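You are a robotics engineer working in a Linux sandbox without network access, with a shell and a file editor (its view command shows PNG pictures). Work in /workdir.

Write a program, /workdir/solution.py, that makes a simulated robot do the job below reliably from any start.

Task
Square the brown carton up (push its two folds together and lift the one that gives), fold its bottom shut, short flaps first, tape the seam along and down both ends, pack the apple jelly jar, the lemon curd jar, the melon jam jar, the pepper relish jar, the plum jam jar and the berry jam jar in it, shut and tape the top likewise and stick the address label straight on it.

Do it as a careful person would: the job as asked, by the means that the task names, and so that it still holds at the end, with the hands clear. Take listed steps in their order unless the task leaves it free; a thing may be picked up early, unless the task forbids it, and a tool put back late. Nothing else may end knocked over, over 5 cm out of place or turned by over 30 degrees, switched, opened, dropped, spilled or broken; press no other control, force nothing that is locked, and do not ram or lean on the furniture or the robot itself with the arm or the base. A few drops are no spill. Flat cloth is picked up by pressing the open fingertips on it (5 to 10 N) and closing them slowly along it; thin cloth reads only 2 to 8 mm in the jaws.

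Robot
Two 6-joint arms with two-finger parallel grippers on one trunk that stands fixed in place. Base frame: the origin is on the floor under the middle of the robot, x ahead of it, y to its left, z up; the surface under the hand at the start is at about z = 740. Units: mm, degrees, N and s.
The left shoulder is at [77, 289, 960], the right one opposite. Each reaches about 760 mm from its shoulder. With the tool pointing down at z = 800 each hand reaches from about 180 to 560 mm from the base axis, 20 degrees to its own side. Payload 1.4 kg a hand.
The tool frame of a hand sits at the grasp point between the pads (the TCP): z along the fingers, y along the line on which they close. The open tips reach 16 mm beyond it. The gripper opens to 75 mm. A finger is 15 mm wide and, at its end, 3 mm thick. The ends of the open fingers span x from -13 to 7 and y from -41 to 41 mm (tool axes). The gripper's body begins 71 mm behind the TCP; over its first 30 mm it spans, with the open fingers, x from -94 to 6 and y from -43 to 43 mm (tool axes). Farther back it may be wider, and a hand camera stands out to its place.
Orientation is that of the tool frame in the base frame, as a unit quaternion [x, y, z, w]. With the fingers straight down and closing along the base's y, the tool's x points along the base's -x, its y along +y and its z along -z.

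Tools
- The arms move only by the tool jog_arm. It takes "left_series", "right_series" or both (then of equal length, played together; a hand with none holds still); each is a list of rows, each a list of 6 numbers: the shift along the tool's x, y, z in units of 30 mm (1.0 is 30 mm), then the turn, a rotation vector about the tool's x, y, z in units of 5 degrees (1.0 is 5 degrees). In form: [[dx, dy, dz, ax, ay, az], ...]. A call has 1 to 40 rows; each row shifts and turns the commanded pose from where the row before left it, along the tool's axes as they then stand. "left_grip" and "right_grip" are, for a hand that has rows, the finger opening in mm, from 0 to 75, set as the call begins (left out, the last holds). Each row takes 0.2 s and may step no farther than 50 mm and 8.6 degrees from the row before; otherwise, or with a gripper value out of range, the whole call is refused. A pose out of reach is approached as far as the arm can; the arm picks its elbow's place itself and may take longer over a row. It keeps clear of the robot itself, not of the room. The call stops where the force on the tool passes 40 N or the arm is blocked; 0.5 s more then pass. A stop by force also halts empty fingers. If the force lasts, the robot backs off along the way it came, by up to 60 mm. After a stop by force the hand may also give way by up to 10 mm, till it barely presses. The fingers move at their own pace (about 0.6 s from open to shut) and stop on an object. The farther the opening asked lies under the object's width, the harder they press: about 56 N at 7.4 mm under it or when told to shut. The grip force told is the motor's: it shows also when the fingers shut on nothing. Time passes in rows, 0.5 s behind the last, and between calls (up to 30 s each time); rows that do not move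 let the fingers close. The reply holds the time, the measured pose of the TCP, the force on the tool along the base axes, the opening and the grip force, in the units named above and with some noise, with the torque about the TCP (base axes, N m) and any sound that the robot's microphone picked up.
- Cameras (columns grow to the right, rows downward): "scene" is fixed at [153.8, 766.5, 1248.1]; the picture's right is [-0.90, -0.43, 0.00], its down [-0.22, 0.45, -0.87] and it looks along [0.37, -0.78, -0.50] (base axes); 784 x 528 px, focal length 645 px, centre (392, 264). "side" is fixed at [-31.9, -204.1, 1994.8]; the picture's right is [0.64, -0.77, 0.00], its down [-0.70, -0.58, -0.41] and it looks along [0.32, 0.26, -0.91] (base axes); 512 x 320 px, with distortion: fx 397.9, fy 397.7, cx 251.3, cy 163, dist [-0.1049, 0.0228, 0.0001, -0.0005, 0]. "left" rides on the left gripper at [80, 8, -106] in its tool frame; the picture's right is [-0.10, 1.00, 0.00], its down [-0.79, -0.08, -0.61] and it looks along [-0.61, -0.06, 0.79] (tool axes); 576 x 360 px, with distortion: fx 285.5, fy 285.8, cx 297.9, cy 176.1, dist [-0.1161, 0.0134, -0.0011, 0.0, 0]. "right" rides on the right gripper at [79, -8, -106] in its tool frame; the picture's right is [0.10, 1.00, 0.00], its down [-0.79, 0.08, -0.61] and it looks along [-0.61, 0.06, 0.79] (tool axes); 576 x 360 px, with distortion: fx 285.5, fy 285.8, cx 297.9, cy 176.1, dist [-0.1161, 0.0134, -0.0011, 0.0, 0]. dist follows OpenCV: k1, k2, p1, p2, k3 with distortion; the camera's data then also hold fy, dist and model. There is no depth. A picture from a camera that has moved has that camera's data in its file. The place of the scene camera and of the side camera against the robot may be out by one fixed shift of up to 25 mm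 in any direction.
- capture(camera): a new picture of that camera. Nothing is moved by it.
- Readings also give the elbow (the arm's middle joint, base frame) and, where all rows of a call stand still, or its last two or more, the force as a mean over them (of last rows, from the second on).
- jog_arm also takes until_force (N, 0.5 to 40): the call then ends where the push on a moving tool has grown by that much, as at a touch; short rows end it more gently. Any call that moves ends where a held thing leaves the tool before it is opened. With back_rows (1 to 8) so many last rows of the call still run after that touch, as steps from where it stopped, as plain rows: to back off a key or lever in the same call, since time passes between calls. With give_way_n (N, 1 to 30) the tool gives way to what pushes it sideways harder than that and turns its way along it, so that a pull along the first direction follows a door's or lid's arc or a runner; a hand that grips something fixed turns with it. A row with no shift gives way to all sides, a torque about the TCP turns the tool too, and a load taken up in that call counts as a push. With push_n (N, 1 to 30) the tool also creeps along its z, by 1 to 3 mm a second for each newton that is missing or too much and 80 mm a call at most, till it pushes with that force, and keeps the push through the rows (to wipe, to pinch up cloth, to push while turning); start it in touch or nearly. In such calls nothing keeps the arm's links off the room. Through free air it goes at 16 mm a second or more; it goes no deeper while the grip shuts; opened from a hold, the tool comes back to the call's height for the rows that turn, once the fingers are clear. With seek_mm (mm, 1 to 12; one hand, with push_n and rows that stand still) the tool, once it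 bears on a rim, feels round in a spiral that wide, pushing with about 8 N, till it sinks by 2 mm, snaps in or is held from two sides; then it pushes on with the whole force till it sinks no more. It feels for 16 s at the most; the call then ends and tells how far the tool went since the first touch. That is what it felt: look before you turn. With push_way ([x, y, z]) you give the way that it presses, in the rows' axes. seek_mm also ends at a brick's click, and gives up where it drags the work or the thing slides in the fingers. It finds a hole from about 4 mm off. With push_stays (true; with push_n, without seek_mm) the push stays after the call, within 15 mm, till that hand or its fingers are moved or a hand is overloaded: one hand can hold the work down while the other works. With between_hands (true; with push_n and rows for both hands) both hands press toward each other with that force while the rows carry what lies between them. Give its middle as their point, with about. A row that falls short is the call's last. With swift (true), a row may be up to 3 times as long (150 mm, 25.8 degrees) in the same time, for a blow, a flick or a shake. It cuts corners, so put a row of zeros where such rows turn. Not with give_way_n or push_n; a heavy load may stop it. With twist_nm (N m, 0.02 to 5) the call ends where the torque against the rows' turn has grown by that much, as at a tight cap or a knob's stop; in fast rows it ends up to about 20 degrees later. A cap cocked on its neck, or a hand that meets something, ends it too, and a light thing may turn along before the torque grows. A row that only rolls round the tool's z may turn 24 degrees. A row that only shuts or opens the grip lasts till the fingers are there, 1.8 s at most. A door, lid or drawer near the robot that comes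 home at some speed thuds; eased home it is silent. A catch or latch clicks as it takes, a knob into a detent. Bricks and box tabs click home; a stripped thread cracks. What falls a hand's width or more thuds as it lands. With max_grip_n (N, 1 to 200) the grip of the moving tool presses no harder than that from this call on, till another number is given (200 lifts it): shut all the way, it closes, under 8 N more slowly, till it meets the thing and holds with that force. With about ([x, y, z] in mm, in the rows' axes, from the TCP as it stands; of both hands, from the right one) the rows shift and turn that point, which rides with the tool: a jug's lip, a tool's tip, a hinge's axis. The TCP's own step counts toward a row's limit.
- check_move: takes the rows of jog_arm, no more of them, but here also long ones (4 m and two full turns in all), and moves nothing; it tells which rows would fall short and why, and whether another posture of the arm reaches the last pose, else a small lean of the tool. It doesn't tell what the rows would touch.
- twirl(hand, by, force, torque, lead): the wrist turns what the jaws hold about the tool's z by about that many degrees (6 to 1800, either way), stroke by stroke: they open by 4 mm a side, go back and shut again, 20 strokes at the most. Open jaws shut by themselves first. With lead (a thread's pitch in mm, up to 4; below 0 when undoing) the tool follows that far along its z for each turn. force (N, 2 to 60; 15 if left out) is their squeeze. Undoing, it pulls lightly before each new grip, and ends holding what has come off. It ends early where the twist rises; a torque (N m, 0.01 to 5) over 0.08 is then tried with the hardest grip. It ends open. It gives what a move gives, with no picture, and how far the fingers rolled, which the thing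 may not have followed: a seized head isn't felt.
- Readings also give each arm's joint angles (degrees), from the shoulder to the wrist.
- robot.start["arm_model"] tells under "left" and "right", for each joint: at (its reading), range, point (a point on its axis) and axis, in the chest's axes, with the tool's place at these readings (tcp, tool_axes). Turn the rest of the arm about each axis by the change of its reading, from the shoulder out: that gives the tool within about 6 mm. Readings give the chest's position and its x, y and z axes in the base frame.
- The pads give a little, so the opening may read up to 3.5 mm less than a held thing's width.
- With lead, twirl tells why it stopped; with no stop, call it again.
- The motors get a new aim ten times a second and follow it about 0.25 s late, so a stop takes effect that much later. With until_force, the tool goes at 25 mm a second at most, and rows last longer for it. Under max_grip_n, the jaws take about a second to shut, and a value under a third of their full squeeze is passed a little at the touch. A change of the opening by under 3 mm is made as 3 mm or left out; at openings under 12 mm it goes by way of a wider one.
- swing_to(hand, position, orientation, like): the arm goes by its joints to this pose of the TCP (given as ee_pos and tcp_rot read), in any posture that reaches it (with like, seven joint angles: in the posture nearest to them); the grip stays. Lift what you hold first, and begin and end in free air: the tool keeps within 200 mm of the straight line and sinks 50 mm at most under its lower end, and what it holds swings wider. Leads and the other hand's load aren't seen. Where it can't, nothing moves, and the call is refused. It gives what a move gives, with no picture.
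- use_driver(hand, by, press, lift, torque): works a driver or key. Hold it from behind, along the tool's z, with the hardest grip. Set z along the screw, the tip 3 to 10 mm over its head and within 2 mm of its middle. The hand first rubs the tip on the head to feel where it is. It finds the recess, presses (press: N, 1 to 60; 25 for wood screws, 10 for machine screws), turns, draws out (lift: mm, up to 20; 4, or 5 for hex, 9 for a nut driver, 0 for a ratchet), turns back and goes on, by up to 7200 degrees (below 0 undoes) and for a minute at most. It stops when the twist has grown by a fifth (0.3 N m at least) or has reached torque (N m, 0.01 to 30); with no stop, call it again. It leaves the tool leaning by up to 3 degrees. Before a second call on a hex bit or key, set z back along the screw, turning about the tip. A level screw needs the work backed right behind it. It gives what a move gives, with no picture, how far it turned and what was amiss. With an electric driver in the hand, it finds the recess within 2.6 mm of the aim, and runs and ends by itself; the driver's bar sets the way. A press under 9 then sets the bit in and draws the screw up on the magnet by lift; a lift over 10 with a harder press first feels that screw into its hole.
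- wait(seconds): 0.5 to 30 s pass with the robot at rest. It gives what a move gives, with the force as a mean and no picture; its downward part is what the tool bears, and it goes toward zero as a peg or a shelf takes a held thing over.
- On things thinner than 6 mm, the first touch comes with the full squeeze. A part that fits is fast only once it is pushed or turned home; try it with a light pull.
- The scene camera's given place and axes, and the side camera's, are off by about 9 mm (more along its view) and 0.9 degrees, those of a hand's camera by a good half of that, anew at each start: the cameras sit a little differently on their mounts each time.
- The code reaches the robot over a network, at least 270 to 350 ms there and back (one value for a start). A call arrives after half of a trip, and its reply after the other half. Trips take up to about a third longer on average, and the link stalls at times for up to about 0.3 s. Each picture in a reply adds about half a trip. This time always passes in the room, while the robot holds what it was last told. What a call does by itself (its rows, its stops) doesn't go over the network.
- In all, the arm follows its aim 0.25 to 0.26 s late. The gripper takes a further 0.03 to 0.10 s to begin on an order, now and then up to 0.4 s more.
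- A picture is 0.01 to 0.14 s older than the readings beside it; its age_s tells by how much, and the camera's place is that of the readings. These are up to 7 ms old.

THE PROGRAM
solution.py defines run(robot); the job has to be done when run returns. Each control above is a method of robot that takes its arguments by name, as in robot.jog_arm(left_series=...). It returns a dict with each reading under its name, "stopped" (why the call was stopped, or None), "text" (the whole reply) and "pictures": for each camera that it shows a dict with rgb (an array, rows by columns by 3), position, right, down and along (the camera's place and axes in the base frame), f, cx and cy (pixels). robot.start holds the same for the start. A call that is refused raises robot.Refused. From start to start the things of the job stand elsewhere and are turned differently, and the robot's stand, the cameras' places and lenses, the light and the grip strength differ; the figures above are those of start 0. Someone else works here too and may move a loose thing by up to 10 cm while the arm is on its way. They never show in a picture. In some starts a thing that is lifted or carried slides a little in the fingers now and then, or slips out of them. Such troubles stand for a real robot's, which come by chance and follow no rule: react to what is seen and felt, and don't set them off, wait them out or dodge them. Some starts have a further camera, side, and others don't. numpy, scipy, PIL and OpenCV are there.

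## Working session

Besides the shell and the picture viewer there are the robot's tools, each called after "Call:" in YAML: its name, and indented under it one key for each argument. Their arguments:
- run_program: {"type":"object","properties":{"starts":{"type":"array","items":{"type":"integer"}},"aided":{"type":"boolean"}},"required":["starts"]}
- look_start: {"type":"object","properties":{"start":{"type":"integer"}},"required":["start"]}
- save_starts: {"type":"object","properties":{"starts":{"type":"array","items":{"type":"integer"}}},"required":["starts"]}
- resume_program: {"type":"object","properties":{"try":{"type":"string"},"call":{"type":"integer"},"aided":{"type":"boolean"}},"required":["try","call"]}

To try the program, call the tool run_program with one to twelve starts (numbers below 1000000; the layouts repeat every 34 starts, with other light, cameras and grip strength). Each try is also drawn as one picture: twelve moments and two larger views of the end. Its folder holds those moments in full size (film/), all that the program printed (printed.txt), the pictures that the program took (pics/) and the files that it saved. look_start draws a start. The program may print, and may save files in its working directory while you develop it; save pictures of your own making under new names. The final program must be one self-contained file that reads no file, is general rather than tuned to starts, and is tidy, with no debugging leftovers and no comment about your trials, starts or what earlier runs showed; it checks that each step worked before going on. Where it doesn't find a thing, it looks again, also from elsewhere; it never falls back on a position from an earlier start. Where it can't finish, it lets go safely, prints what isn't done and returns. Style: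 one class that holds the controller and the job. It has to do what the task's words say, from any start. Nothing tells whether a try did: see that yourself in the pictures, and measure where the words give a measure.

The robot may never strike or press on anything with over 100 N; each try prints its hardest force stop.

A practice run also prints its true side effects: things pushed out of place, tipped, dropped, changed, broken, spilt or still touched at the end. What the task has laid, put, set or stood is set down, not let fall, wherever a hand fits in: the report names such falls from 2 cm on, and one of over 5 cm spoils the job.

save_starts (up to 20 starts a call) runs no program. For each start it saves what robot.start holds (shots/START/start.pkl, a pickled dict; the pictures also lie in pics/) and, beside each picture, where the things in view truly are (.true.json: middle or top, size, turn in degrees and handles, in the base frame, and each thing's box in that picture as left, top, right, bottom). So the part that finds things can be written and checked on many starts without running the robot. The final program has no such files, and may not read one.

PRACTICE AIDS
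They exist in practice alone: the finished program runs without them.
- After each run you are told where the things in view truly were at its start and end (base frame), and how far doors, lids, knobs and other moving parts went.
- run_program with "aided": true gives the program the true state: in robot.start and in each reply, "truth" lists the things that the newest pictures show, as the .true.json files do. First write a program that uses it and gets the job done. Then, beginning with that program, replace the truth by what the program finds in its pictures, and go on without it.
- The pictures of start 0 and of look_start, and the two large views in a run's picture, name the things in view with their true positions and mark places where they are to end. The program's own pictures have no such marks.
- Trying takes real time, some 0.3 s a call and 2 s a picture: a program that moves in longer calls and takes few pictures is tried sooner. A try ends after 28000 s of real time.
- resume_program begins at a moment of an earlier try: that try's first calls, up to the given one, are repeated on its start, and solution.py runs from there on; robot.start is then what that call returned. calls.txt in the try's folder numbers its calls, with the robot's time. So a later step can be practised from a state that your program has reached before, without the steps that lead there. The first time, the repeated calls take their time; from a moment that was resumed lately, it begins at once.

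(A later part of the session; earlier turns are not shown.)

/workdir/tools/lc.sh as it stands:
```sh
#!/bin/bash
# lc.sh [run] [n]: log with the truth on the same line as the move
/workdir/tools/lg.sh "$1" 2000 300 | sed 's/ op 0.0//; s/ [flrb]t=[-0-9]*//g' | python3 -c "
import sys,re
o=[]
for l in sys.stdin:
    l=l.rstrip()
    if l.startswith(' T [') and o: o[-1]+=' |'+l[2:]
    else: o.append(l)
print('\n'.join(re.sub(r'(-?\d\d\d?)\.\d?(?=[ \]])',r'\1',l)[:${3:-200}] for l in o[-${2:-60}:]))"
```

```bash
cd /workdir; cat src/38_kinds.py src/50_seeing.py src/55_watching.py
```

```text
# A kind of thing at x = y = yaw = 0: what is looked for in pictures, the tone inside that, and the
# blocks that the arms keep clear of.
Kind = namedtuple("Kind", "shape tone solid")

JAR_HUES = {"apple jelly": 112, "lemon curd": 48, "melon jam": 21, "pepper relish": 1, "plum jam": 277, "berry jam": 225}
JAR = Kind(circle(Z * JAR_TOP, 16), pale_tone, drum(Z * (TABLE + JAR_TOP) / 2, 24.5, (JAR_TOP - TABLE) / 2))
GUN_MIDDLE = TABLE + 29
HANDLE = Block(vec(-92, -17, GUN_MIDDLE), np.eye(3), vec(59, 11, 20))
HUB = vec(33, 8, TABLE + 54.5)
KINDS = {
    **dict.fromkeys(JAR_HUES, JAR),
    "flat": Kind(FLAT_OUTLINE, lit_card_tone, (standing((0, 0), 0, (253, 363, 13)),)),
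    "gun": Kind(joined(block_shape([HANDLE], 10), circle(HUB, 36)._replace(blocks=drum(HUB, 36, 0.05, 12))), red_tone,
                (HANDLE, standing((33, 8), 0, (105, 105, 58)), standing((112, -28), -42, (100, 50, 58)))),
    "label": Kind(rectangle(Z * LABEL_HEIGHT, LABEL_SIZE), white_tone,
                  (standing((26, 0), 0, (120, 120, 75)), Block(Z * LABEL_HEIGHT, np.eye(3), vec(57, 38, 1)))),
    "leaflet": Kind(line(vec(0, -210, TABLE), vec(0, 210, TABLE)), green_tone,
                    (Block(vec(68, 0, TABLE + 133), ry(27), vec(6, 220, 155)), standing((120, 0), 0, (200, 440, 30)))),
    "table edge": Kind(line(vec(0, 420, TABLE), vec(0, -180, TABLE)), green_tone, ()),
    "clutter": Kind(None, None, (standing((500, 100), 0, (660, 1200, 95)), standing((800, 100), 0, (320, 1200, 290)))),
}

    # ------------------------------------------------------------ seeing

    def view_of(self, camera, picture):
        """A picture as a view; a hand's camera is placed by the arm's joints."""
        rgb, f, centre = rectified(picture, self.gains[camera])
        p, R = camera_pose(picture)
        arms = np.vstack([self.arm_now(hand) for hand in HANDS])
        if camera in HANDS:
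            seat, seat_axes = self.seat[camera]
            state = self.links(camera, inverse(camera, p - R @ seat_axes.T @ seat, R @ seat_axes.T)[0])
        else:
            state = (p, R)
        view = self.located(View(camera, rgb, p, R, f, centre, arms, state, {}), self.error)
        if camera in HANDS:
            own = moved(self.balls(camera), *true_pose(camera, state, self.error[camera]))
            arms = np.vstack([own, self.arm_now(OTHER[camera])])
        return view._replace(arms=arms[np.linalg.norm(arms[:, :3] - view.p, axis=1) > arms[:, 3] + 32])

    def located(self, view, error):
        """A view with its camera where the errors put it."""
        if view.camera in HANDS:
            (p, R), (seat, seat_axes) = true_pose(view.camera, view.state, error[view.camera]), self.seat[view.camera]
            mount = error[view.camera][MOUNT]
            return view._replace(p=p + R @ (seat + mount[:3]), R=R @ turn(mount[3:]) @ seat_axes)
        (p, R), off = view.state, error[view.camera]
        return view._replace(p=p + off[:3], R=turn(off[3:]) @ R)

    def look(self, *cameras):
        return [self.view_of(c, self.robot.capture(camera=c)["pictures"][c]) for c in cameras]

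    def viewpoints(self, hand, target, distances):
        """Free way points from which a hand's camera sees a target past the fingers, with their postures."""
        seat, seat_axes = self.seat[hand]
        sight, clearance = seat_axes @ unit(vec(0, -0.2, 1)), self.clearance(hand)
        for azimuth, tilt, roll, distance in product(range(-180, 180, 20), (0.01, 15, 30, 45), range(-180, 180, 30), distances):
            R = lean(azimuth, tilt, roll)
            way = Way(target - R @ (seat + sight * distance), R)
            if (R @ sight)[2] < -0.65:
                q, margin = self.reach(hand, way)
                if margin > 8 and clearance(q) > CLEAR:
                    yield way, q

    def park(self, *hands):
        for hand in hands:
            self.travel(hand, self.parking[hand])

    def choose_parking(self, scene):
        """Places for idle hands from which they hide little of the table from the scene camera."""
        spots = vec(*product(range(300, 601, 50), range(-200, 301, 50), (760, 860)))
        for hand in HANDS:
            ways = [Way(shoulder(hand) + rz(azimuth * SIDE[hand]) @ vec(out, 0, up), lean(azimuth * SIDE[hand], tilt))
                    for azimuth in (10, 30, 50, 75) for out, up, tilt in ((260, 30, 0), (300, 110, 25), (320, 220, 55))]
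            seen = [visible(scene._replace(arms=self.arm(hand, self.reach(hand, way)[0], self.balls(hand))), spots).mean()
                    for way in ways]
            self.parking[hand] = ways[np.argmax(seen + np.linspace(0.05, 0, len(ways)))]

    def tour(self, hand, target, count):
        """Pictures of a target from postures that differ as much as may be."""
        ways, postures = zip(*self.viewpoints(hand, target, (290, 360, 440)))
        postures = np.array(postures) * (1.5, 1.5, 1.5, 1, 1, 0.5)
        chosen = [np.linalg.norm(postures - postures.mean(0), axis=1).argmin()]
        while len(chosen) < count:
            chosen.append(np.linalg.norm(postures[:, None] - postures[chosen], axis=2).min(1).argmax())
        views, last = [], chosen[0]
        while chosen:
            last = chosen.pop(np.linalg.norm(postures[chosen] - postures[last], axis=1).argmin())
            self.travel(hand, ways[last], grip=75)
            self.rest(hand)
            views += self.look(hand)
        self.park(hand)
        return views

    def inspect(self, hand, target, distance=330, rank=0):
        """A picture of a target, from above if that can be had; rank picks other viewpoints."""
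        now = self.posture(hand)
        sight = self.seat[hand][1][:, 2]
        ways = sorted(self.viewpoints(hand, target, (distance, 1.25 * distance, 1.6 * distance)), key=lambda w:
                      np.linalg.norm(w[1] - now) / 2 + 150 * (w[0].R @ sight)[2] + np.linalg.norm(w[0].p - target) / 3)
        if not ways:
            return []
        self.travel(hand, ways[rank * 7 % len(ways)][0])
        self.rest(hand)
        return self.look(hand)

    # ------------------------------------------------------------ finding things

    def candidates(self, name, views, near, reach, step, turns=(0,), count=1):
        """The likeliest places (x, y, yaw) of a thing around a place, each with its score."""
        shape, tone, _ = KINDS[name]
        found = peaks(*search(views, tone, placed(shape, *near),
                              vec(*near[:2], TABLE + 40), reach, step, turns), count)
        return [(near + change, score) for change, score in found]

    def refined(self, name, views, rough):
        """A thing's place fitted to its edges, and the share of them that was found."""
        shape, tone, _ = KINDS[name]
        points = placed(shape, *rough).points
        views = sorted(views, key=lambda v: -visible(v, points).mean() * unit(v.p - points[0])[2] / np.linalg.norm(v.p - points[0]))
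        return fit(views[:6], tone, lambda v: placed(shape, *v), rough,
                   (10, 10, 0 if name in JAR_HUES else 5), (6, 4, 3), slack=1.5)

    def find(self, name, views, near, reach, turns=(0,), step=6, least=0.3):
        """Look for a thing in pictures and note its place; False if it is not there."""
        for rough, score in self.candidates(name, views, near, reach, step, turns):
            where, share = self.refined(name, views, rough)
            self.note(name, score, share)
            if score > least and share > least / 1.5:
                self.places[name] = slits_to_the_left(views, where) if name == "flat" else where
                return True
        return False

    def find_jars(self, views, near, reach):
        """Look for jars, told apart by their lids; gives the places of those seen."""
        seen = {}
        for rough, score in self.candidates("apple jelly", views, vec(*near[:2], 0), reach, 4, count=9):
            where, share = self.refined("apple jelly", views, rough)
            lid = colours_at(views, circle(vec(*where[:2], JAR_TOP), 20.5).points)
            self.note('jar', score, share)
            if score > 0.25 and share > 0.3 and len(lid):
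                hue, saturation, _ = cv2.cvtColor(np.float32(lid[None] / 255), cv2.COLOR_RGB2HSV)[0].T
                votes = {name: np.mean((abs(wrap(hue - own)) < 14) & (saturation > 0.15)) for name, own in JAR_HUES.items()}
                name = max(votes, key=votes.get)
                if votes[name] > 0.5:
                    seen.setdefault(name, where)
        return seen

    # ------------------------------------------------------------ calibrating

    def flat_edges(self, view):
        """The flat carton's edges in a picture whose camera may be some degrees out."""
        tone, rough = lit_card_tone, self.places["flat"]
        start = [*self.candidates("flat", [view], rough, 70, 10, np.arange(-15, 16, 3)), (rough, 0)][0][0]

        def model(v):
            return posed(FLAT_OUTLINE._replace(points=FLAT_OUTLINE.points - Z * TABLE),
                         vec(v[0], v[1], TABLE + v[3]), turn((v[4], v[5], 0)) @ rz(v[2]))
        values, share = fit([view], tone, model, np.r_[start, NONE], (25, 25, 4, 15, 3, 3), (16, 10, 6, 4, 3), 0)
        return [(view, {"flat": snap(view, tone, model(values), 3)})] if share > 0.5 else []

    def edges_in(self, views, names, reach):
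        """For each view the edges near where these things are expected."""
        shapes = {name: placed(KINDS[name].shape, *self.places[name]) for name in names}
        return [(view, {name: snap(self.located(view, self.error), KINDS[name].tone, shapes[name], reach)
                        for name in names}) for view in views]

    def bundle(self, sightings, tips):
        """Fit the errors of arms and cameras, and the things' places, to the edges and fingertips seen."""
        names = list(sightings[0][1])
        start = {**self.error, **{name: self.places[name] for name in names}}
        ends = np.cumsum([len(part) for part in start.values()])[:-1]

        def misses(values):
            trial = dict(zip(start, np.split(values, ends)))
            points = {name: KINDS[name].shape.points @ rz(trial[name][2]).T + (*trial[name][:2], 0) for name in names}
            out = []
            for view, edges in sightings:
                view = self.located(view, trial)
                out += [misfit(view, points[name], edges[name]) / 3 for name in names]
            for hand, (view, pixels) in tips.items():
                p, R = true_pose(hand, view.state, trial[hand])
                out += [(project(self.located(view, trial), p + FINGERS[:, 0, 1] @ R.T) - pixels).ravel() / 3] * 20
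            return np.concatenate(out)
        values = np.concatenate(list(start.values()))
        mean = np.concatenate([part * (name in names) for name, part in start.items()])
        spread = np.concatenate([ARM_SPREAD, ARM_SPREAD, SCENE_SPREAD] + [(90, 90, 20 * (name not in JAR_HUES)) for name in names])
        for scale in (1.5, 0.5, 0.25):
            values = adjust(misses, values, mean, spread, scale, rounds=1)
        for name, part in zip(start, np.split(values, ends)):
            (self.places if name in names else self.error)[name] = part
        self.way = {hand: Way(*self.pose(hand)) for hand in HANDS}
        return np.mean(np.abs(misses(values)) < 0.5)

    def calibrate(self, views, rough):
        """Find the arms' errors and the flat carton from the hands' pictures of it; gives the fingertips' pixels."""
        found = self.candidates("flat", views[::2], rough, 120, 20, np.arange(-90, 90, 7.5))
        self.require(found, "the flat carton is not to be seen")
        self.places["flat"] = found[0][0]
        tips = {}
        for hand in HANDS:
            own = [view for view in views if view.camera == hand]
            expected = project(own[0]._replace(p=self.seat[hand][0], R=self.seat[hand][1]), FINGERS)
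            tips[hand] = own[0], np.array([edges[0, 1] + finger_shift(own, edges) for edges in expected])
        sightings = sum((self.flat_edges(view) for view in views), [])
        self.require(len(sightings) > len(views) / 2, "the flat carton's edges are not clear")
        self.bundle(sightings, tips)
        self.places["flat"] = slits_to_the_left([self.located(view, self.error) for view in views], self.places["flat"])
        self.require(self.bundle(self.edges_in(views, ["flat"], 6), tips) > 0.7, "the pictures of the carton disagree")
        return tips

    def align_scene(self, scene, names):
        """Shift the scene camera so that it sees things about where the hands found them."""
        scene = self.located(scene, self.error)
        results = [search([scene], KINDS[name].tone, placed(KINDS[name].shape, *self.places[name]),
                          vec(*self.places[name][:2], TABLE), 72, 6) for name in names]
        total = sum(ndimage.maximum_filter(score, (1, 3, 3)) + score for score, _ in results)
        self.error["scene"][:2] -= results[0][1].reshape(-1, 3)[total.argmax(), :2]

    def tours(self):
        """Both hands' pictures of the flat carton, taken while it lay still."""
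        for _ in range(3):
            before = self.look("scene")[0]
            found = self.candidates("flat", [before], vec(450, 130, 0), (220, 240), 20, np.arange(-90, 90, 7.5))
            self.require(found, "the flat carton is not to be seen")
            rough = found[0][0]
            views = [view for hand in HANDS for view in self.tour(hand, vec(rough[0], rough[1] + 30 * SIDE[hand] - 30, TABLE), 9)]
            after = self.look("scene")[0]
            spots = vec(*product(range(-240, 241, 4), range(-240, 241, 4), [TABLE + 10])) + (*rough[:2], 0)
            pixels = project(after, spots[visible(after, spots)])
            if np.mean(abs(tone_at(after, lit_card_tone, pixels) - tone_at(before, lit_card_tone, pixels)) > 0.6) < 0.012:
                return views, after, rough
        raise self.Failed("the carton does not lie still")

    def survey(self):
        """Calibrate arms and cameras and find everything on the table."""
        self.choose_parking(self.view_of("scene", self.robot.start["pictures"]["scene"]))
        self.park(*HANDS)
        views, scene, rough = self.tours()
        tips = self.calibrate(views, rough)
        views = [self.located(view, self.error) for view in views]
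        turns = np.arange(-40, 41, 8)
        for rank in range(4):
            for hand, targets in (("right", ((340, -170), (600, -140))), ("left", ((640, 40), (490, 420)))):
                views += sum((self.inspect(hand, vec(*target, TABLE + 40), rank=rank) for target in targets), [])
                self.park(hand)
            self.find("table edge", views, vec(270, 0, 0), (150, 0), least=0.1)
            self.find("leaflet", views, vec(770, 130, 0), (180, 200), turns[2:-2], 14)
            self.find("gun", views, vec(520, 430, 0), (220, 200), turns, 12)
            self.find("label", views, vec(640, -150, 0), (200, 180), turns, 8)
            self.places.update(self.find_jars(views, (500, -50), 340))
            missing = [name for name in KINDS if name not in self.places]
            if not missing:
                break
        self.require(not missing, "not found: " + ", ".join(missing))
        names = ["flat", "gun", "label", *JAR_HUES]
        self.align_scene(scene, names)
        for reach in (7, 3):
            self.bundle(self.edges_in(views + [scene], names, reach), tips)
        del self.places["clutter"]

    # ------------------------------------------------------------ following things

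    def locate(self, name, views, reach):
        """Look for a thing near where it was; False if it is not there."""
        if name in JAR_HUES:
            seen = self.find_jars(views, self.places[name], reach)
            self.places[name] = seen.get(name, self.places[name])
            return name in seen
        turns = np.arange(-8, 9, 4) if reach < 50 else np.arange(-88, 89, 8)
        return self.find(name, views, self.places[name], reach, turns, 6 if reach < 50 else 12)

    def seek(self, hand, name):
        """Find a thing again, from more and more places."""
        views = []
        for rank in range(4):
            views += self.inspect(hand, vec(*self.places[name][:2], TABLE + 30), rank=rank)
            if any(self.locate(name, views, reach) for reach in (36, 144, 144 + 48 * rank)):
                return
        raise self.Failed(f"cannot find the {name}")

    def approach(self, hand, name, hover, opening):
        """Bring a hand to hover(place) of a thing, and see from there that the thing is still in that place."""
        for _ in range(4):
            before = self.places[name]
            self.travel(hand, hover(before), grip=opening, exact=True)
            if not self.locate(name, self.look(hand), 24):
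                self.seek(hand, name)
            elif np.linalg.norm(self.places[name][:2] - before[:2]) < 12:
                return
        raise self.Failed(f"the {name} does not stay in its place")

    def fitted(self, views, guess, reach):
        """The carton fitted to its outline in pictures, and the share of the outline that was found."""
        shape, turns = block_shape(carton_blocks(guess)), np.arange(-12, 13, 4) * (1 + reach // 60)
        for shift, _ in peaks(*search(views, card_tone, shape, guess.centre, reach, reach / 6, turns), 1):
            guess = changed(guess, np.r_[shift, np.zeros(5)])
        spread = np.r_[10, 10, 4, 1.5 if guess.corner > 80 else 6, np.where(guess.upper > 0, 8, 4)]
        change, share = fit(views, card_tone, lambda v: block_shape(carton_blocks(changed(guess, v))),
                            np.zeros(8), spread, (14, 9, 6, 4, 3))
        return changed(guess, change), share

    def track(self, hand, *others):
        """Look at the opened carton with a free hand, and note how it stands: about as it is
        thought to, or as one of the other guesses."""
        views = []
        for rank in range(3):
            views += self.inspect(hand, self.carton.centre, rank=rank) + self.look("scene")[rank > 0:]
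            for reach in (36, 120):
                carton, share = max((self.fitted(views, guess, reach) for guess in (self.carton, *others)),
                                    key=lambda result: result[1])
                self.note("carton", reach, share)
                if share > 0.5:
                    self.carton = carton
                    return
        raise self.Failed("cannot make out how the carton stands")
```

```bash
cd /workdir; cat src/65_opening.py src/70_shutting.py; cat dev.py
```

```text
    # ------------------------------------------------------------ opening the carton

    def flat_room(self, flat, more=0):
        """How far the flat carton, made that much longer, keeps from other things and from tipping off the table."""
        blocks = [standing(flat, flat[2], (2 * (LONG_HINGE + FLAP), LONG + SHORT + more, 13))]
        return min(self.room_for(blocks, ["flat"]), flat[0] - self.places["table edge"][0] - 60)

    def turning_spot(self):
        """A near place of the flat carton where it can be turned any way."""
        spots = [vec(x, y, 0) for x, y in product(range(380, 481, 20), range(-80, 221, 20))]
        return max(spots, key=lambda spot: min(self.flat_room(spot + (0, 0, yaw)) for yaw in (-55, -35, 35, 55)) - spot[0] / 20)

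    def opening_spot(self):
        """Where both hands have room to open the flat carton and to stand it up."""
        rooms = {hand: self.room(hand, AT_FOLD[hand][2], ["flat", "table"]) for hand in HANDS}

        def room(flat):
            lying = opened(flat)
            steps = [{hand: at_fold(hand, flat, -12, 0) for hand in HANDS}, *(opening_ways(flat, corner) for corner in (23, 60, 94))]
            return min(self.flat_room(flat, 20), self.room_for(carton_blocks(lying), ["flat"]),
                       rooms["right"](nip_upper(lying, 15), backed(nip_upper(lying, 15), 45)),
                       *(rooms[hand](*(ways[hand] for ways in steps)) for hand in HANDS))
        spots = [vec(x, y, 0) for x, y in product(range(460, 511, 10), range(-40, 241, 20))]
        return max(spots, key=lambda flat: min(room(flat), 20) - np.linalg.norm(flat - (490, 90, 0)) / 20)

    def flat_path(self, goal):
        """Places through which the flat carton may slide to a goal: straight, or by way of a turn elsewhere."""
        start = self.places["flat"] * (1, 1, 0) + Z * wrap(self.places["flat"][2])
        spot = self.turning_spot()
        paths = [[start, goal], [start, spot + Z * start[2], goal], [start, spot + Z * start[2], spot, goal],
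                 [start, vec(spot[0], *start[1:]), spot + Z * start[2], spot, goal], [start, start - 40 * Y, spot, goal]]
        return min(map(stepped, paths), key=lambda path: sum((CLEAR - self.flat_room(flat)) ** 2 + 10 for flat in path))

    def slide_flat(self, goal):
        for attempt in range(9):
            self.park("right")
            self.seek("left", "flat")
            off = self.places["flat"] - goal
            if np.linalg.norm(off[:2]) < 10 + attempt and abs(wrap(off[2])) < 3 + attempt / 2:
                return
            self.places["flat"] = self.slide("flat", self.flat_path(goal), TABLE + 13, 210, self.weight())
        raise self.Failed("the flat carton does not go to its place")

    def square_up(self):
        """Push the folds together and lift the right one, which gives."""
        self.slide_flat(self.opening_spot())
        flat = self.places["flat"]
        for hand in HANDS:
            self.travel(hand, at_fold(hand, flat, -12, 50), grip=AT_FOLD[hand][2])
        self.move({hand: [at_fold(hand, flat, -10, 12)] for hand in HANDS}, step=12)
        self.settle(*HANDS)
        sunk = self.feel({hand: at_fold(hand, flat, -8, 0, press=3) for hand in HANDS})
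        self.require(max(map(abs, sunk.values())) < 8, "the fingers did not come down beside the carton")
        inward = {"left": 12, "right": -8}
        self.move({hand: [at_fold(hand, flat, inward[hand], -sunk[hand], 0, squeeze, 3 - SIDE[hand]) for squeeze in (0, 3, 6)]
                   for hand in HANDS}, step=3, rest=2)
        felt = {hand: (inward[hand] - SIDE[hand] * rz(flat[2])[:, 1] @ self.miss(hand), -sunk[hand]) for hand in HANDS}
        self.require(abs(felt["left"][0] + felt["right"][0]) < 9, "the fingers did not meet the carton's folds")

        def span():
            return self.point("left", self.way["left"].at) - self.point("right", self.way["right"].at)

        def follow(*stages):
            steps = [opening_ways(flat, corner, squeeze, felt) for corner, squeeze in stages]
            self.move({hand: [ways[hand] for ways in steps] for hand in HANDS}, step=5, rest=2)
        shut = np.linalg.norm(span())
        follow((0, 7), (10, 8), (23, 9))
        for squeeze in (12, 15, 18, 21, 23.5, 26):
            follow((23, squeeze))
            if np.linalg.norm(span()) < shut - 3:
                break
        else:
            follow((23, 9), (10, 7), (0, 4), (0, 0))
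            raise self.Failed("the carton's fold does not give")
        stages = (35, 6), (50, 4), (58, 3), (70, 3), (80, 3)
        follow(*(stage for stage in stages if SHORT * sin(stage[0]) > -span()[2]), (94, 3))
        self.move({"right": [self.shifted("right", by) for by in ((0, -45, -5), (0, -110, -25), (0, -150, -25), (0, -150, 60))],
                   "left": [self.shifted("left", by) for by in (NONE, NONE, (0, 30, 10), (0, 60, 80))]}, step=5)
        del self.places["flat"]
        self.carton = opened(flat)

    def stand_up(self):
        """Take the opened carton by a flap and stand it on its top flaps."""
        self.park("left")
        self.track("right", *(resting(sheared(self.carton, corner)) for corner in (30, 58)))
        goal = sheared(self.best_place(upright(400, -10), self.shutting_ease), self.carton.corner)
        risen = goal._replace(centre=vec(goal.centre[0], self.carton.centre[1], goal.centre[2]))
        start, up, end = nip_upper(self.carton, 15), nip_upper(risen), nip_upper(goal)
        self.travel("right", backed(start, 45), grip=40, exact=True)
        self.go("right", start, step=8)
        self.take("right", "carton", 2.6)
        self.go("right", *(raised(blend(start, up, t), 60 * sin(180 * t) + 10 * t) for t in np.linspace(0.2, 1, 5)),
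                raised(end, 10), step=12)
        self.go("right", raised(end, -4), step=5)
        self.release("right", 30)
        self.carton = goal
        self.go("right", backed(end, 20), backed(nip_upper(goal, -8), 50))

    # ------------------------------------------------------------ folding the flaps

    def nip(self, hand, way):
        self.travel(hand, backed(way, 45), grip=32, exact=True)
        self.go(hand, way, step=8)
        self.take(hand, "carton's flap", 2.6)

    def fold_short_flap(self, flap):
        """One hand holds the front flap; the other pushes the carton square and the short flap well in."""
        hand, holder = HANDS[flap], HANDS[1 - flap]
        self.track("right")
        self.park(hand)
        self.nip(holder, nip_front(holder, self.carton))
        if goal := self.better_place(self.shutting_ease):
            self.tow(holder, goal)
        square = sheared(self.carton, 90)

        def pushing(corner, fold, push=0, squaring=0, off=0):
            """With two fingertips on it, the flap and its wall stay in line with the hand."""
            return on_flap(sheared(square, corner), flap, fold, np.interp(fold, (0, 90), (45, 24)), 62,
                           np.interp(fold, (35, 70), (-6, 0)), off, push, -square.axes[:, 0] * squaring)
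        first = min(self.carton.corner, 90)
        self.travel(hand, pushing(first, 0, off=30), grip=48, exact=True)
        stages = [(0, 0, 1), (65, 4, 2), (80, 8, 2.5), (90, 15, 3), (90, 30, 3.5), (90, 50, 4), (90, 70, 4, 1)]
        self.go(hand, *(pushing(max(first, corner), *stage) for corner, *stage in stages), step=6)
        for squaring in (2, 4, 0, 5.5, -2):
            self.go(hand, pushing(90, 82, 4, squaring), pushing(90, 100, 4, squaring), step=6)
            reached = self.miss(hand)[2] < 10 and np.linalg.norm(self.miss(hand)) < 18
            if reached:
                self.go(hand, pushing(90, 112, 4, 1), pushing(90, 124, 4), step=6)
                break
        self.go(hand, *(pushing(90, fold) for fold in (100, 85, 70, 50, 30)), pushing(90, 20, off=30), step=8)
        self.release(holder, 32)
        self.go(holder, backed(self.way[holder], 50))
        self.carton = folded(square, flap, 66) if reached else self.carton
        self.require(reached, "a short flap does not go down")

    def hold_short_flaps(self):
        """The left hand presses the left flap down, and the right one's open fingers take over both short flaps."""
        carton = self.carton
        holding = [on_flap(carton, LEFT, fold, 64, 30, 15, off, push, slant=20)
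                   for fold, off, push in ((45, 25, 0), (60, 0, 0), (80, 0, 3), (90, 0, 5))]
        self.travel("left", holding[0], grip=0, exact=True)
        self.go("left", *holding[1:], step=6)
        self.travel("right", on_short_flaps(carton, 80, 18), grip=75)
        self.go("right", on_short_flaps(carton, 50, 15), exact=True)
        self.go("right", *(on_short_flaps(carton, *stage) for stage in ((24, 9, 1), (13, 4, 2.5), (3, 0, 4))), step=5)
        self.carton = folded(folded(carton, LEFT, 85), RIGHT, 85)
        self.go("left", self.shifted("left", (0, 10, 15)), self.shifted("left", (0, 70, 45)), step=10)

    def fold_front_flap(self):
        """While the left hand holds the carton, the right one leaves the short flaps and pushes the front flap down."""
        carton, hold, n = self.carton, self.way["left"], self.carton.axes[:, 1]

        def pushing(fold, push=0, off=0):
            return on_flap(carton, FRONT, fold, np.interp(fold, (0, 90), (35, 22)), 62, -30, off, push)
        self.go("right", on_short_flaps(carton, 20), on_short_flaps(carton, 105, 15))
        self.go("right", raised(pushing(0, off=22), 38), pushing(0, off=22), grip=50, exact=True)
        ways = [pushing(*stage) for stage in ((0, 1), (8, 3), (18, 5), (30, 6), (48, 6.5), (65, 8), (80, 8), (92, 9))]
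        self.move({"right": ways, "left": [hold._replace(force=hold.force - 0.8 * n * (way.force @ n)) for way in ways]}, step=6)
        reached = self.miss("right")[2] < 10
        self.go("right", pushing(70, 2), pushing(45), pushing(40, off=25), step=6)
        self.require(reached, "the front flap does not go down")
        self.carton = folded(carton, FRONT, 49)

    def fold_long_flaps(self):
        """The left hand turns the back flap over the short ones and holds the carton by it, till
        the right one has folded the front flap and holds both shut."""
        self.shift(self.shutting_ease, 2)
        front, back = np.maximum(self.carton.upper[FRONT:], 6)
        if front < 25:
            self.hold_short_flaps()
        self.nip("left", nip_back(self.carton, back))
        self.go("left", *(nip_back(self.carton, fold, fold / 28) for fold in np.linspace(back, 75, 7)), step=6)
        self.carton = folded(self.carton, BACK, 45)
        if front < 25:
            self.fold_front_flap()
        carton = self.carton
        self.travel("right", raised(on_long_flaps(carton, 45), 28), grip=44, exact=True)
        self.go("right", *(on_long_flaps(carton, *stage) for stage in ((48, 0), (58, 3), (66, 6), (74, 8))), step=5)
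        self.go("left", nip_back(carton, 75))
        self.release("left", 14)
        self.go("left", backed(self.way["left"], 50))
        self.go("right", on_long_flaps(carton, 82, 11), on_long_flaps(carton, 90, 14), step=5)
        self.carton = carton._replace(upper=vec(89, 89, 50, 50))
        self.require(abs(self.miss("right")[2] - 6) < 8 and np.linalg.norm(self.miss("right")) < 22, "the long flaps do not go down")

    # ------------------------------------------------------------ taping

    def take_gun(self, grasp):
        self.approach("left", "gun", lambda gun: raised(on_gun(gun, grasp), 75), 75)
        way = on_gun(self.places["gun"], grasp)
        self.go("left", raised(way, 45), way, step=10, exact=True)
        self.take("left", "gun", 21.8, 3.8, grasp.R.T @ (vec(20, 0, GUN_MIDDLE) - grasp.p),
                  moved(GUN_BALLS, -grasp.R.T @ grasp.p, grasp.R.T))
        self.go("left", raised(way, 20), step=8)

    def put_gun(self, gun, grasp):
        way = on_gun(gun, grasp)
        self.travel("left", raised(way, 20), exact=True)
        self.set_down("left", way, 75)
        self.places["gun"] = gun
        self.go("left", raised(way, 75))

    def ready_gun(self):
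        """Lay the gun so that the left hand can take it the way it is used, away from the carton."""
        self.park("right")
        self.seek("left", "gun")
        if self.gun_home is None:
            self.gun_home = self.places["gun"]
        room, edge = self.room("left", 75, ["gun", "table"]), self.places["table edge"][0]
        hub = vec(*self.gun_home[:2], 0) + rz(self.gun_home[2]) @ HUB
        beside = np.vstack([moved(hand_balls("left", 50), *clasp("left", vec(390, -20, 815), 0, roll, 30)[:2]) for roll in (-30, 60)])

        def merit(gun):
            ways = [raised(on_gun(gun, grasp), up) for grasp in (GUN_CARRY, GUN_USE) for up in (0, 75)]
            blocks = placed_blocks(KINDS["gun"].solid, vec(*gun[:2], 0), rz(gun[2]))
            return min(room(*ways), self.room_for(blocks, ["gun"]), 12) + min(block_gap(beside, stacked(blocks)), CLEAR) / 10
        guns = [vec(*(vec(x, y, 0) - rz(yaw) @ HUB)[:2], yaw) for x, y, yaw in
                product(np.arange(edge + 70, 580, 30), hub[1] - np.arange(0, 100, 30), range(-100, -19, 10))]
        gun = max(guns, key=lambda gun: merit(gun) - np.linalg.norm(gun - self.gun_home) / 200)
        self.take_gun(GUN_CARRY)
        self.put_gun(gun, GUN_CARRY)

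    def return_gun(self):
        self.take_gun(GUN_CARRY)
        self.put_gun(self.gun_home, GUN_CARRY)
        self.seek("left", "gun")
        off = self.places["gun"] - self.gun_home
        self.require(np.linalg.norm(off[:2]) < 25 and abs(wrap(off[2])) < 12, "the gun is not back in its place")

    def roll_on_top(self, start, end):
        """Press the roller on the seam and draw it along."""
        carton = self.carton
        sunk = self.feel({"left": rolling(carton, start, ON_TOP, 18, -3 * Z)})["left"]
        self.require(abs(sunk) < 15, "the gun did not come down on the seam")
        self.go("left", *(rolling(carton, along, ON_TOP - sunk, 18, -5.5 * Z) for along in (start, end)), step=6)
        self.go("left", rolling(carton, end - 4, ON_TOP - sunk + 2, 18))

    def roll_on_end(self, hand, heights, slope, hold):
        """Press the roller on the end wall at that hand's side and draw it along, while the right hand holds the carton."""
        carton, side = self.carton, SIDE[hand]
        for up, push in ((heights[0], 1.5), (heights[0], 4.5), (heights[1], 4.5), (heights[1], 0)):
            way = rolling(carton, -side * ON_END, up, slope, X * side * push)
            self.move({"left": [way], "right": [hold._replace(force=hold.force - way.force / 2)]}, step=3.5)

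    def tack(self):
        """A short strip of tape keeps the long flaps shut when the right hand leaves them."""
        if not self.way["right"].force.any():
            self.fold_long_flaps()
        self.take_gun(GUN_USE)
        carton = self.carton
        self.travel("left", rolling(carton, -220, 110, 15))
        self.go("left", rolling(carton, -150, 105, 18), rolling(carton, -20, 88, 18), exact=True)
        self.roll_on_top(-20, -88)
        self.go("left", rolling(carton, -110, 80, 18), rolling(carton, -240, 90, 15), step=8)
        self.go("right", on_long_flaps(carton, 90), raised(on_long_flaps(carton, 90), 70), step=8)
        self.carton = carton._replace(upper=np.full(4, 90.0))

    def tape(self):
        """One strip up the right end, along the seam and down the left end."""
        if self.holding:
            self.track("right")
        else:
            self.shift(self.shutting_ease, 2)
            self.take_gun(GUN_USE)
        carton = self.carton
        self.travel("right", on_front_edge(carton, 25), grip=0, exact=True)
        sunk = self.feel({"right": on_front_edge(carton, 0, -3 * Z)})["right"]
        self.require(abs(sunk) < 12, "the hand did not come down on the carton")
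        hold = on_front_edge(carton, -sunk, -9 * Z)
        self.go("right", hold)
        self.go("left", *(rolling(carton, *stage) for stage in ((-150, 100, 15, NONE, 15), (0, 95, 15, NONE, 15), (140, 84, 20),
                                                                (140, 55, 16), (136, 2, 15))), exact=True)
        self.roll_on_end("right", (2, 42), 15, hold)
        self.go("left", rolling(carton, 128, 74, 17), rolling(carton, 100, 74, 18), step=5)
        self.roll_on_top(97, -88)
        self.go("left", rolling(carton, -105, 75, 25), rolling(carton, -130, 70, 40), rolling(carton, -132, 38, 50), step=5)
        self.roll_on_end("left", (36, -5), 50, hold)
        self.go("left", rolling(carton, -230, 30, 30), rolling(carton, -260, 110, 15), step=10)
        self.go("right", on_front_edge(carton, 0), on_front_edge(carton, 60), step=8)
        self.park("right")
        self.put_gun(self.places["gun"], GUN_USE)
"""Development harness: logs, compares with the truth (aided runs), saves states and views."""
import sys,glob,pickle,os,time,traceback; sys.path.insert(0,'/workdir')
from packer import *
import packer
np.set_printoptions(precision=1,suppress=True,linewidth=220)
LOG=None
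def log(*a):
    global LOG
    if LOG is None: LOG=open('log.txt','w')
    print(*[round(float(x),2) if isinstance(x,(float,np.floating)) else x for x in a],file=LOG,flush=True)
def parts(th,fl):
    e,n,a=np.eye(3); s=cos(th)*e+sin(th)*n; si=sin(th)*e-cos(th)*n
    W={'front':(105*e,n,89,51.5),'back':(105*e+150*s,-n,89,51.5),'left':(75*s,si,85,47.5),'right':(210*e+75*s,-si,85,47.5)}
    o={}
    for k,(c,inn,far,h) in W.items():
        o['brown carton'+('' if k=='front' else f' {k} wall')]=c
        for end,sg in(('bottom',1),('top',-1)):
            nm=f'brown carton {k} {end} flap'; f=fl.get(nm,0); o[nm]=c+sg*a*(h+(far-h)*cos(f))+inn*(far-h)*sin(f)
    return o
def tube(F):
    """centre, frame (e,n,a), corner from fresh truth"""
    th=[t['now'] if 'back' not in k else 180-t['now'] for k,t in F.items() if k.endswith(' wall')]
    if not th: return None
    th=np.mean(th); P=parts(th,{k:t['now'] for k,t in F.items() if 'flap' in k}); ks=[k for k in P if k in F]
    if len(ks)<3: return None
    A=np.array([P[k] for k in ks]); B=np.array([F[k]['centre'] for k in ks],float)
    R=Rotation.align_vectors(B-B.mean(0),A-A.mean(0))[0].as_matrix(); o=B.mean(0)-R@A.mean(0)
    return o+R@vec(105+75*cos(th),75*sin(th),0),R,th
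def true_places(T):
    P={k:vec(*T[k+' jar']['centre'][:2],0) for k in JAR_HUES if k+' jar' in T}
    if 'red tape gun' in T: P['gun']=vec(*T['red tape gun']['centre'][:2],T['red tape gun']['yaw'])
    if 'address label' in T: P['label']=vec(*T['address label']['centre'][:2],wrap(T['address label']['yaw']+90))
    if 'brown carton' in T:
        c=T['brown carton']; P['flat']=np.r_[np.array(c['centre'][:2])+rz(c['yaw'])[:2,0]*75,wrap(c['yaw']+90)]
    return P
class Counter:
    def __init__(s,robot): s.r=robot; s.n=0; s.T={}; s.F={}; s.moved=True; s.clock=0
    def __getattr__(s,k):
        f=getattr(s.r,k)
        if k in('start','Refused'): return f
        def g(*a,**kw):
            s.n+=1; r=f(*a,**kw); s.clock=r.get('clock',s.clock)
            if k!='capture': s.moved=True
            else:
                if s.moved: s.F={}
                s.moved=False
                for t in r.get('truth') or []: s.T[t['name']]=s.F[t['name']]=t
            ex=[l for l in r['text'].split('\n') if l and not l.startswith(('clock','left_','right_','chest','left joints','right joints','stops so far','stopped in'))] if k!='capture' else []
            if ex or r.get('stopped'): log('   !!',s.n,(r.get('stopped') or '')[:120],ex)
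            return r
        return g
class Stop(Exception): pass
class Dev(Packer):
    verbose=False; upto=None; strict=False; gauge=NONE; index=0
    def __init__(s,robot,state=None,**options):
        robot=Counter(robot)
        if robot.start['clock']>5:
            def off(f):
                d=pickle.load(open(f,'rb')); r=d['reading']
                return abs(d.get('clock',r['clock'])-robot.start['clock'])+sum(np.abs(np.subtract(r[h+'_ee_pos'],robot.start[h+'_ee_pos'])).sum() for h in HANDS)
            n=os.getcwd().split('_start')[1]
            f=min([f for f in glob.glob(f'/workdir/runs/*_start{n}/*.state') if int(f.split('/')[3][:3])>82],key=off); log('resumed',f,off(f)); state=f[14:-6]
        if state:
            s.__dict__.update(pickle.load(open('/workdir/runs/'+state+'.state','rb'))); robot.n=s.calls; robot.T=s.T; s.robot=robot
        else: super().__init__(robot)
        s.options=options; s.seen=[]
    def note(s,*w):
        log('  ',s.robot.n,*w)
        if w[0]=='TROUBLE':
            log('     at',[f'{f.name}:{f.lineno}' for f in traceback.extract_tb(w[2].__traceback__) if f.filename.endswith('packer.py')][1:])
            s.tell('trouble')
            if s.options.get('strict'): raise Stop()
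    def ours(s,p):
        "a true place in the program's frame"
        return rz(s.gauge[2])@(vec(*p[:2],0)-(450,0,0))+(450+s.gauge[0],s.gauge[1],0)+Z*p[2]
    def true_carton(s):
        t=tube(s.robot.F)
        if not t: return None
        c,R,th=t; return s.ours(c),rz(s.gauge[2])@R,th,{''.join(w[0] for w in k[13:].split())[:2]:round(t['now']) for k,t in sorted(s.robot.F.items()) if 'flap' in k}
    def tell(s,tag,capture=True):
        if capture: s.robot.capture(camera='scene')
        t=s.true_carton()
        if t:
            c,R,th,fl=t; tilt=np.degrees(np.arccos(min(1,np.abs(R[2]).max())))
            log('   T',tag,c,f'yaw {atan(R[0,0],-R[1,0]):.1f} tilt {tilt:.0f} corner {th:.0f}',*[f'{k}={v}' for k,v in fl.items()])
    def survey(s):
        super().survey(); P=true_places(s.robot.T); ks=[k for k in P if k in s.places]
        def res(g): s.gauge=g; return np.concatenate([(s.ours(P[k])-s.places[k])[:2] for k in ks])
        if ks:
            s.gauge=least_squares(res,NONE,loss='soft_l1').x
            log('gauge',s.gauge,*[f'{k[:3]}{s.off(k,P[k])}' for k in ks])
        log({k:v for k,v in s.places.items() if k not in JAR_HUES})
    def off(s,k,p):
        d=s.places[k]-s.ours(p); return np.r_[d[:2],0 if k in JAR_HUES else wrap(d[2]-s.gauge[2])]
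    def look(s,*c):
        v=super().look(*c); s.seen=(s.seen+v)[-6:]; return v
    def locate(s,name,views,reach):
        before=s.places[name]; ok=super().locate(name,views,reach); P=true_places(s.robot.F)
        log('  ',s.robot.n,'locate',name,reach,ok,s.places[name],'moved',s.places[name]-before,'err',s.off(name,P[name]) if name in P else None)
        return ok
    def find(s,name,views,*a,**k):
        ok=super().find(name,views,*a,**k); return ok
    def track(s,hand,*others):
        s.seen=[]; guess=(s.carton,*others)
        try: super().track(hand,*others)
        finally:
            c=s.carton; log('   E',s.robot.n,'track',c.centre,f'yaw {heading(c):.1f} corner {c.corner:.0f}',c.upper); s.tell('track',False)
            pickle.dump(dict(views=[v._replace(tones={}) for v in s.seen],guess=guess,result=c,truth=s.true_carton()),open(f'track{s.robot.n:03d}.pkl','wb'))
        s.save(f'{s.index}_{s.robot.n}')
    def feel(s,ways,tries=2):
        d=super().feel(ways,tries); log('  ',s.robot.n,'feel',{h:round(float(x),1) for h,x in d.items()}); return d
    def take(s,hand,name,*a,**k):
        try: super().take(hand,name,*a,**k)
        finally: log('  ',s.robot.n,'take',hand,name,s.opening(hand),'miss',s.miss(hand))
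    def play(s,aims,*a,**k):
        super().play(aims,*a,**k)
        if s.options.get('verbose') and s.robot.n>=s.options.get('since',0):
            where=[f'{f.name}:{f.lineno}' for f in traceback.extract_stack()[::-1] if f.filename.endswith('packer.py') and f.name not in('move','go','play','feel','settle','travel','rest','grip')][:1]
            log('      ',s.robot.n,*where,*[f'{h[0]} {s.point(h,s.way[h].at)} miss {s.miss(h)} op {s.opening(h)}' for h in aims])
            if s.options['verbose']>1 and any(s.way[h].force.any() or s.holding for h in aims): s.tell('')
    def go(s,hand,*ways,**k):
        if s.options.get('split') and len(ways)>1 and (s.holding or any(w.force.any() for w in ways)):
            for w in ways[:-1]: super().go(hand,w,**{**k,'exact':False})
            ways=ways[-1:]
        super().go(hand,*ways,**k)
    def mark(s,name):
        s.reading=s.robot.wait(seconds=0.5); s.save(name); log('MARK',name,'call',s.calls,'t',s.reading['clock'])
    def save(s,name):
        s.calls=s.robot.n; s.T=s.robot.T; s.reading={k:v for k,v in s.reading.items() if k not in('pictures','truth')}; s.clock=s.robot.clock
        pickle.dump({k:v for k,v in s.__dict__.items() if k not in('robot','seen','options')},open(name+'.state','wb'))
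    def seek(s,*a):
        super().seek(*a); s.save(f'{s.index}_{s.robot.n}')
    def steps(s):
        def wrapped(k,text,step):
            def f():
                if k>=s.options.get('upto',99): raise Stop()
                log('==',k,text); t=time.process_time(); step(); s.tell('end'); s.index=k+1; log('   cpu',time.process_time()-t); s.mark(str(k+1))
            return text,f
        return [wrapped(k,*st) for k,st in enumerate(super().steps())][s.index:]
def runner(state=None,cls=None,**options):
    def run(robot):
        try: (cls or Dev)(robot,state,**options).work()
        except Stop: pass
        except Exception: log(traceback.format_exc()); print('CRASH')
    return run
```

```bash
cd /workdir; ls runs | tail -20; cat tools/l.sh; cat tmp/tp.py
```

```text
093_start27
094_start27
095_start0
096_start0
097_start0
098_start0
099_start0
100_start0
101_start0
102_start0
103_start0
104_start0
105_start0
106_start0
107_start0
108_start0
109_start0
110_start0
111_start0
112_start0
#!/bin/bash
# compact log without openings
/workdir/tools/lc.sh "$1" ${2:-60} ${3:-170} | sed 's/ op [0-9.]*//g; s/ corner 8[78]//g; s/ bb=90 fb=90\( lb=90\)\?\( rb=90\)\?//g'
import sys; sys.path.insert(0,'/workdir')
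from packer import *
np.set_printoptions(precision=0,suppress=True,linewidth=200)
gb=moved(GUN_BALLS,-GUN_USE.R.T@GUN_USE.p,GUN_USE.R.T)
def A(h,w,op,extra=None):
    q,m=inverse(h,w.p,w.R); b=hand_balls(h,op)
    if extra is not None: b=np.vstack([b,extra])
    return arm_balls(h,q,b),m,q
def which(a,b):
    d=np.linalg.norm(a[:,None,:3]-b[:,:3],axis=2)-a[:,None,3]-b[:,3]; i,j=np.unravel_index(d.argmin(),d.shape); return round(d.min()),int(i-len(a)),int(j-len(b))
def hold(c,al=-5,az=-12,tilt=73,roll=-100,n=-57):
    return place(within(c,al,n,54),lean(heading(c)+az,tilt,roll))
ST=((-150,100,15,NONE,15),(0,95,15,NONE,15),(142,88,20),(142,55,12),(136,8,10),(121,8,10),(121,42,10),(128,74,14),(97,65,18),(0,65,18),(-88,65,18),(-130,70,40),(-121,36,50),(-121,8,50))
if __name__=='__main__':
  for x,y,yaw in ((404,33,9),(402,-29,1.7),(402,0,0),(402,30,0),(380,0,0),(450,0,0),(450,30,0)):
    c=upright(x,y,yaw,90,0)
    R,m,q=A('right',hold(c),0)
    print(x,y,yaw,'R margin',round(m),q)
    print('   ',[(round(A('left',rolling(c,*s),22,gb)[1]),*which(A('left',rolling(c,*s),22,gb)[0],R)) for s in ST])
```

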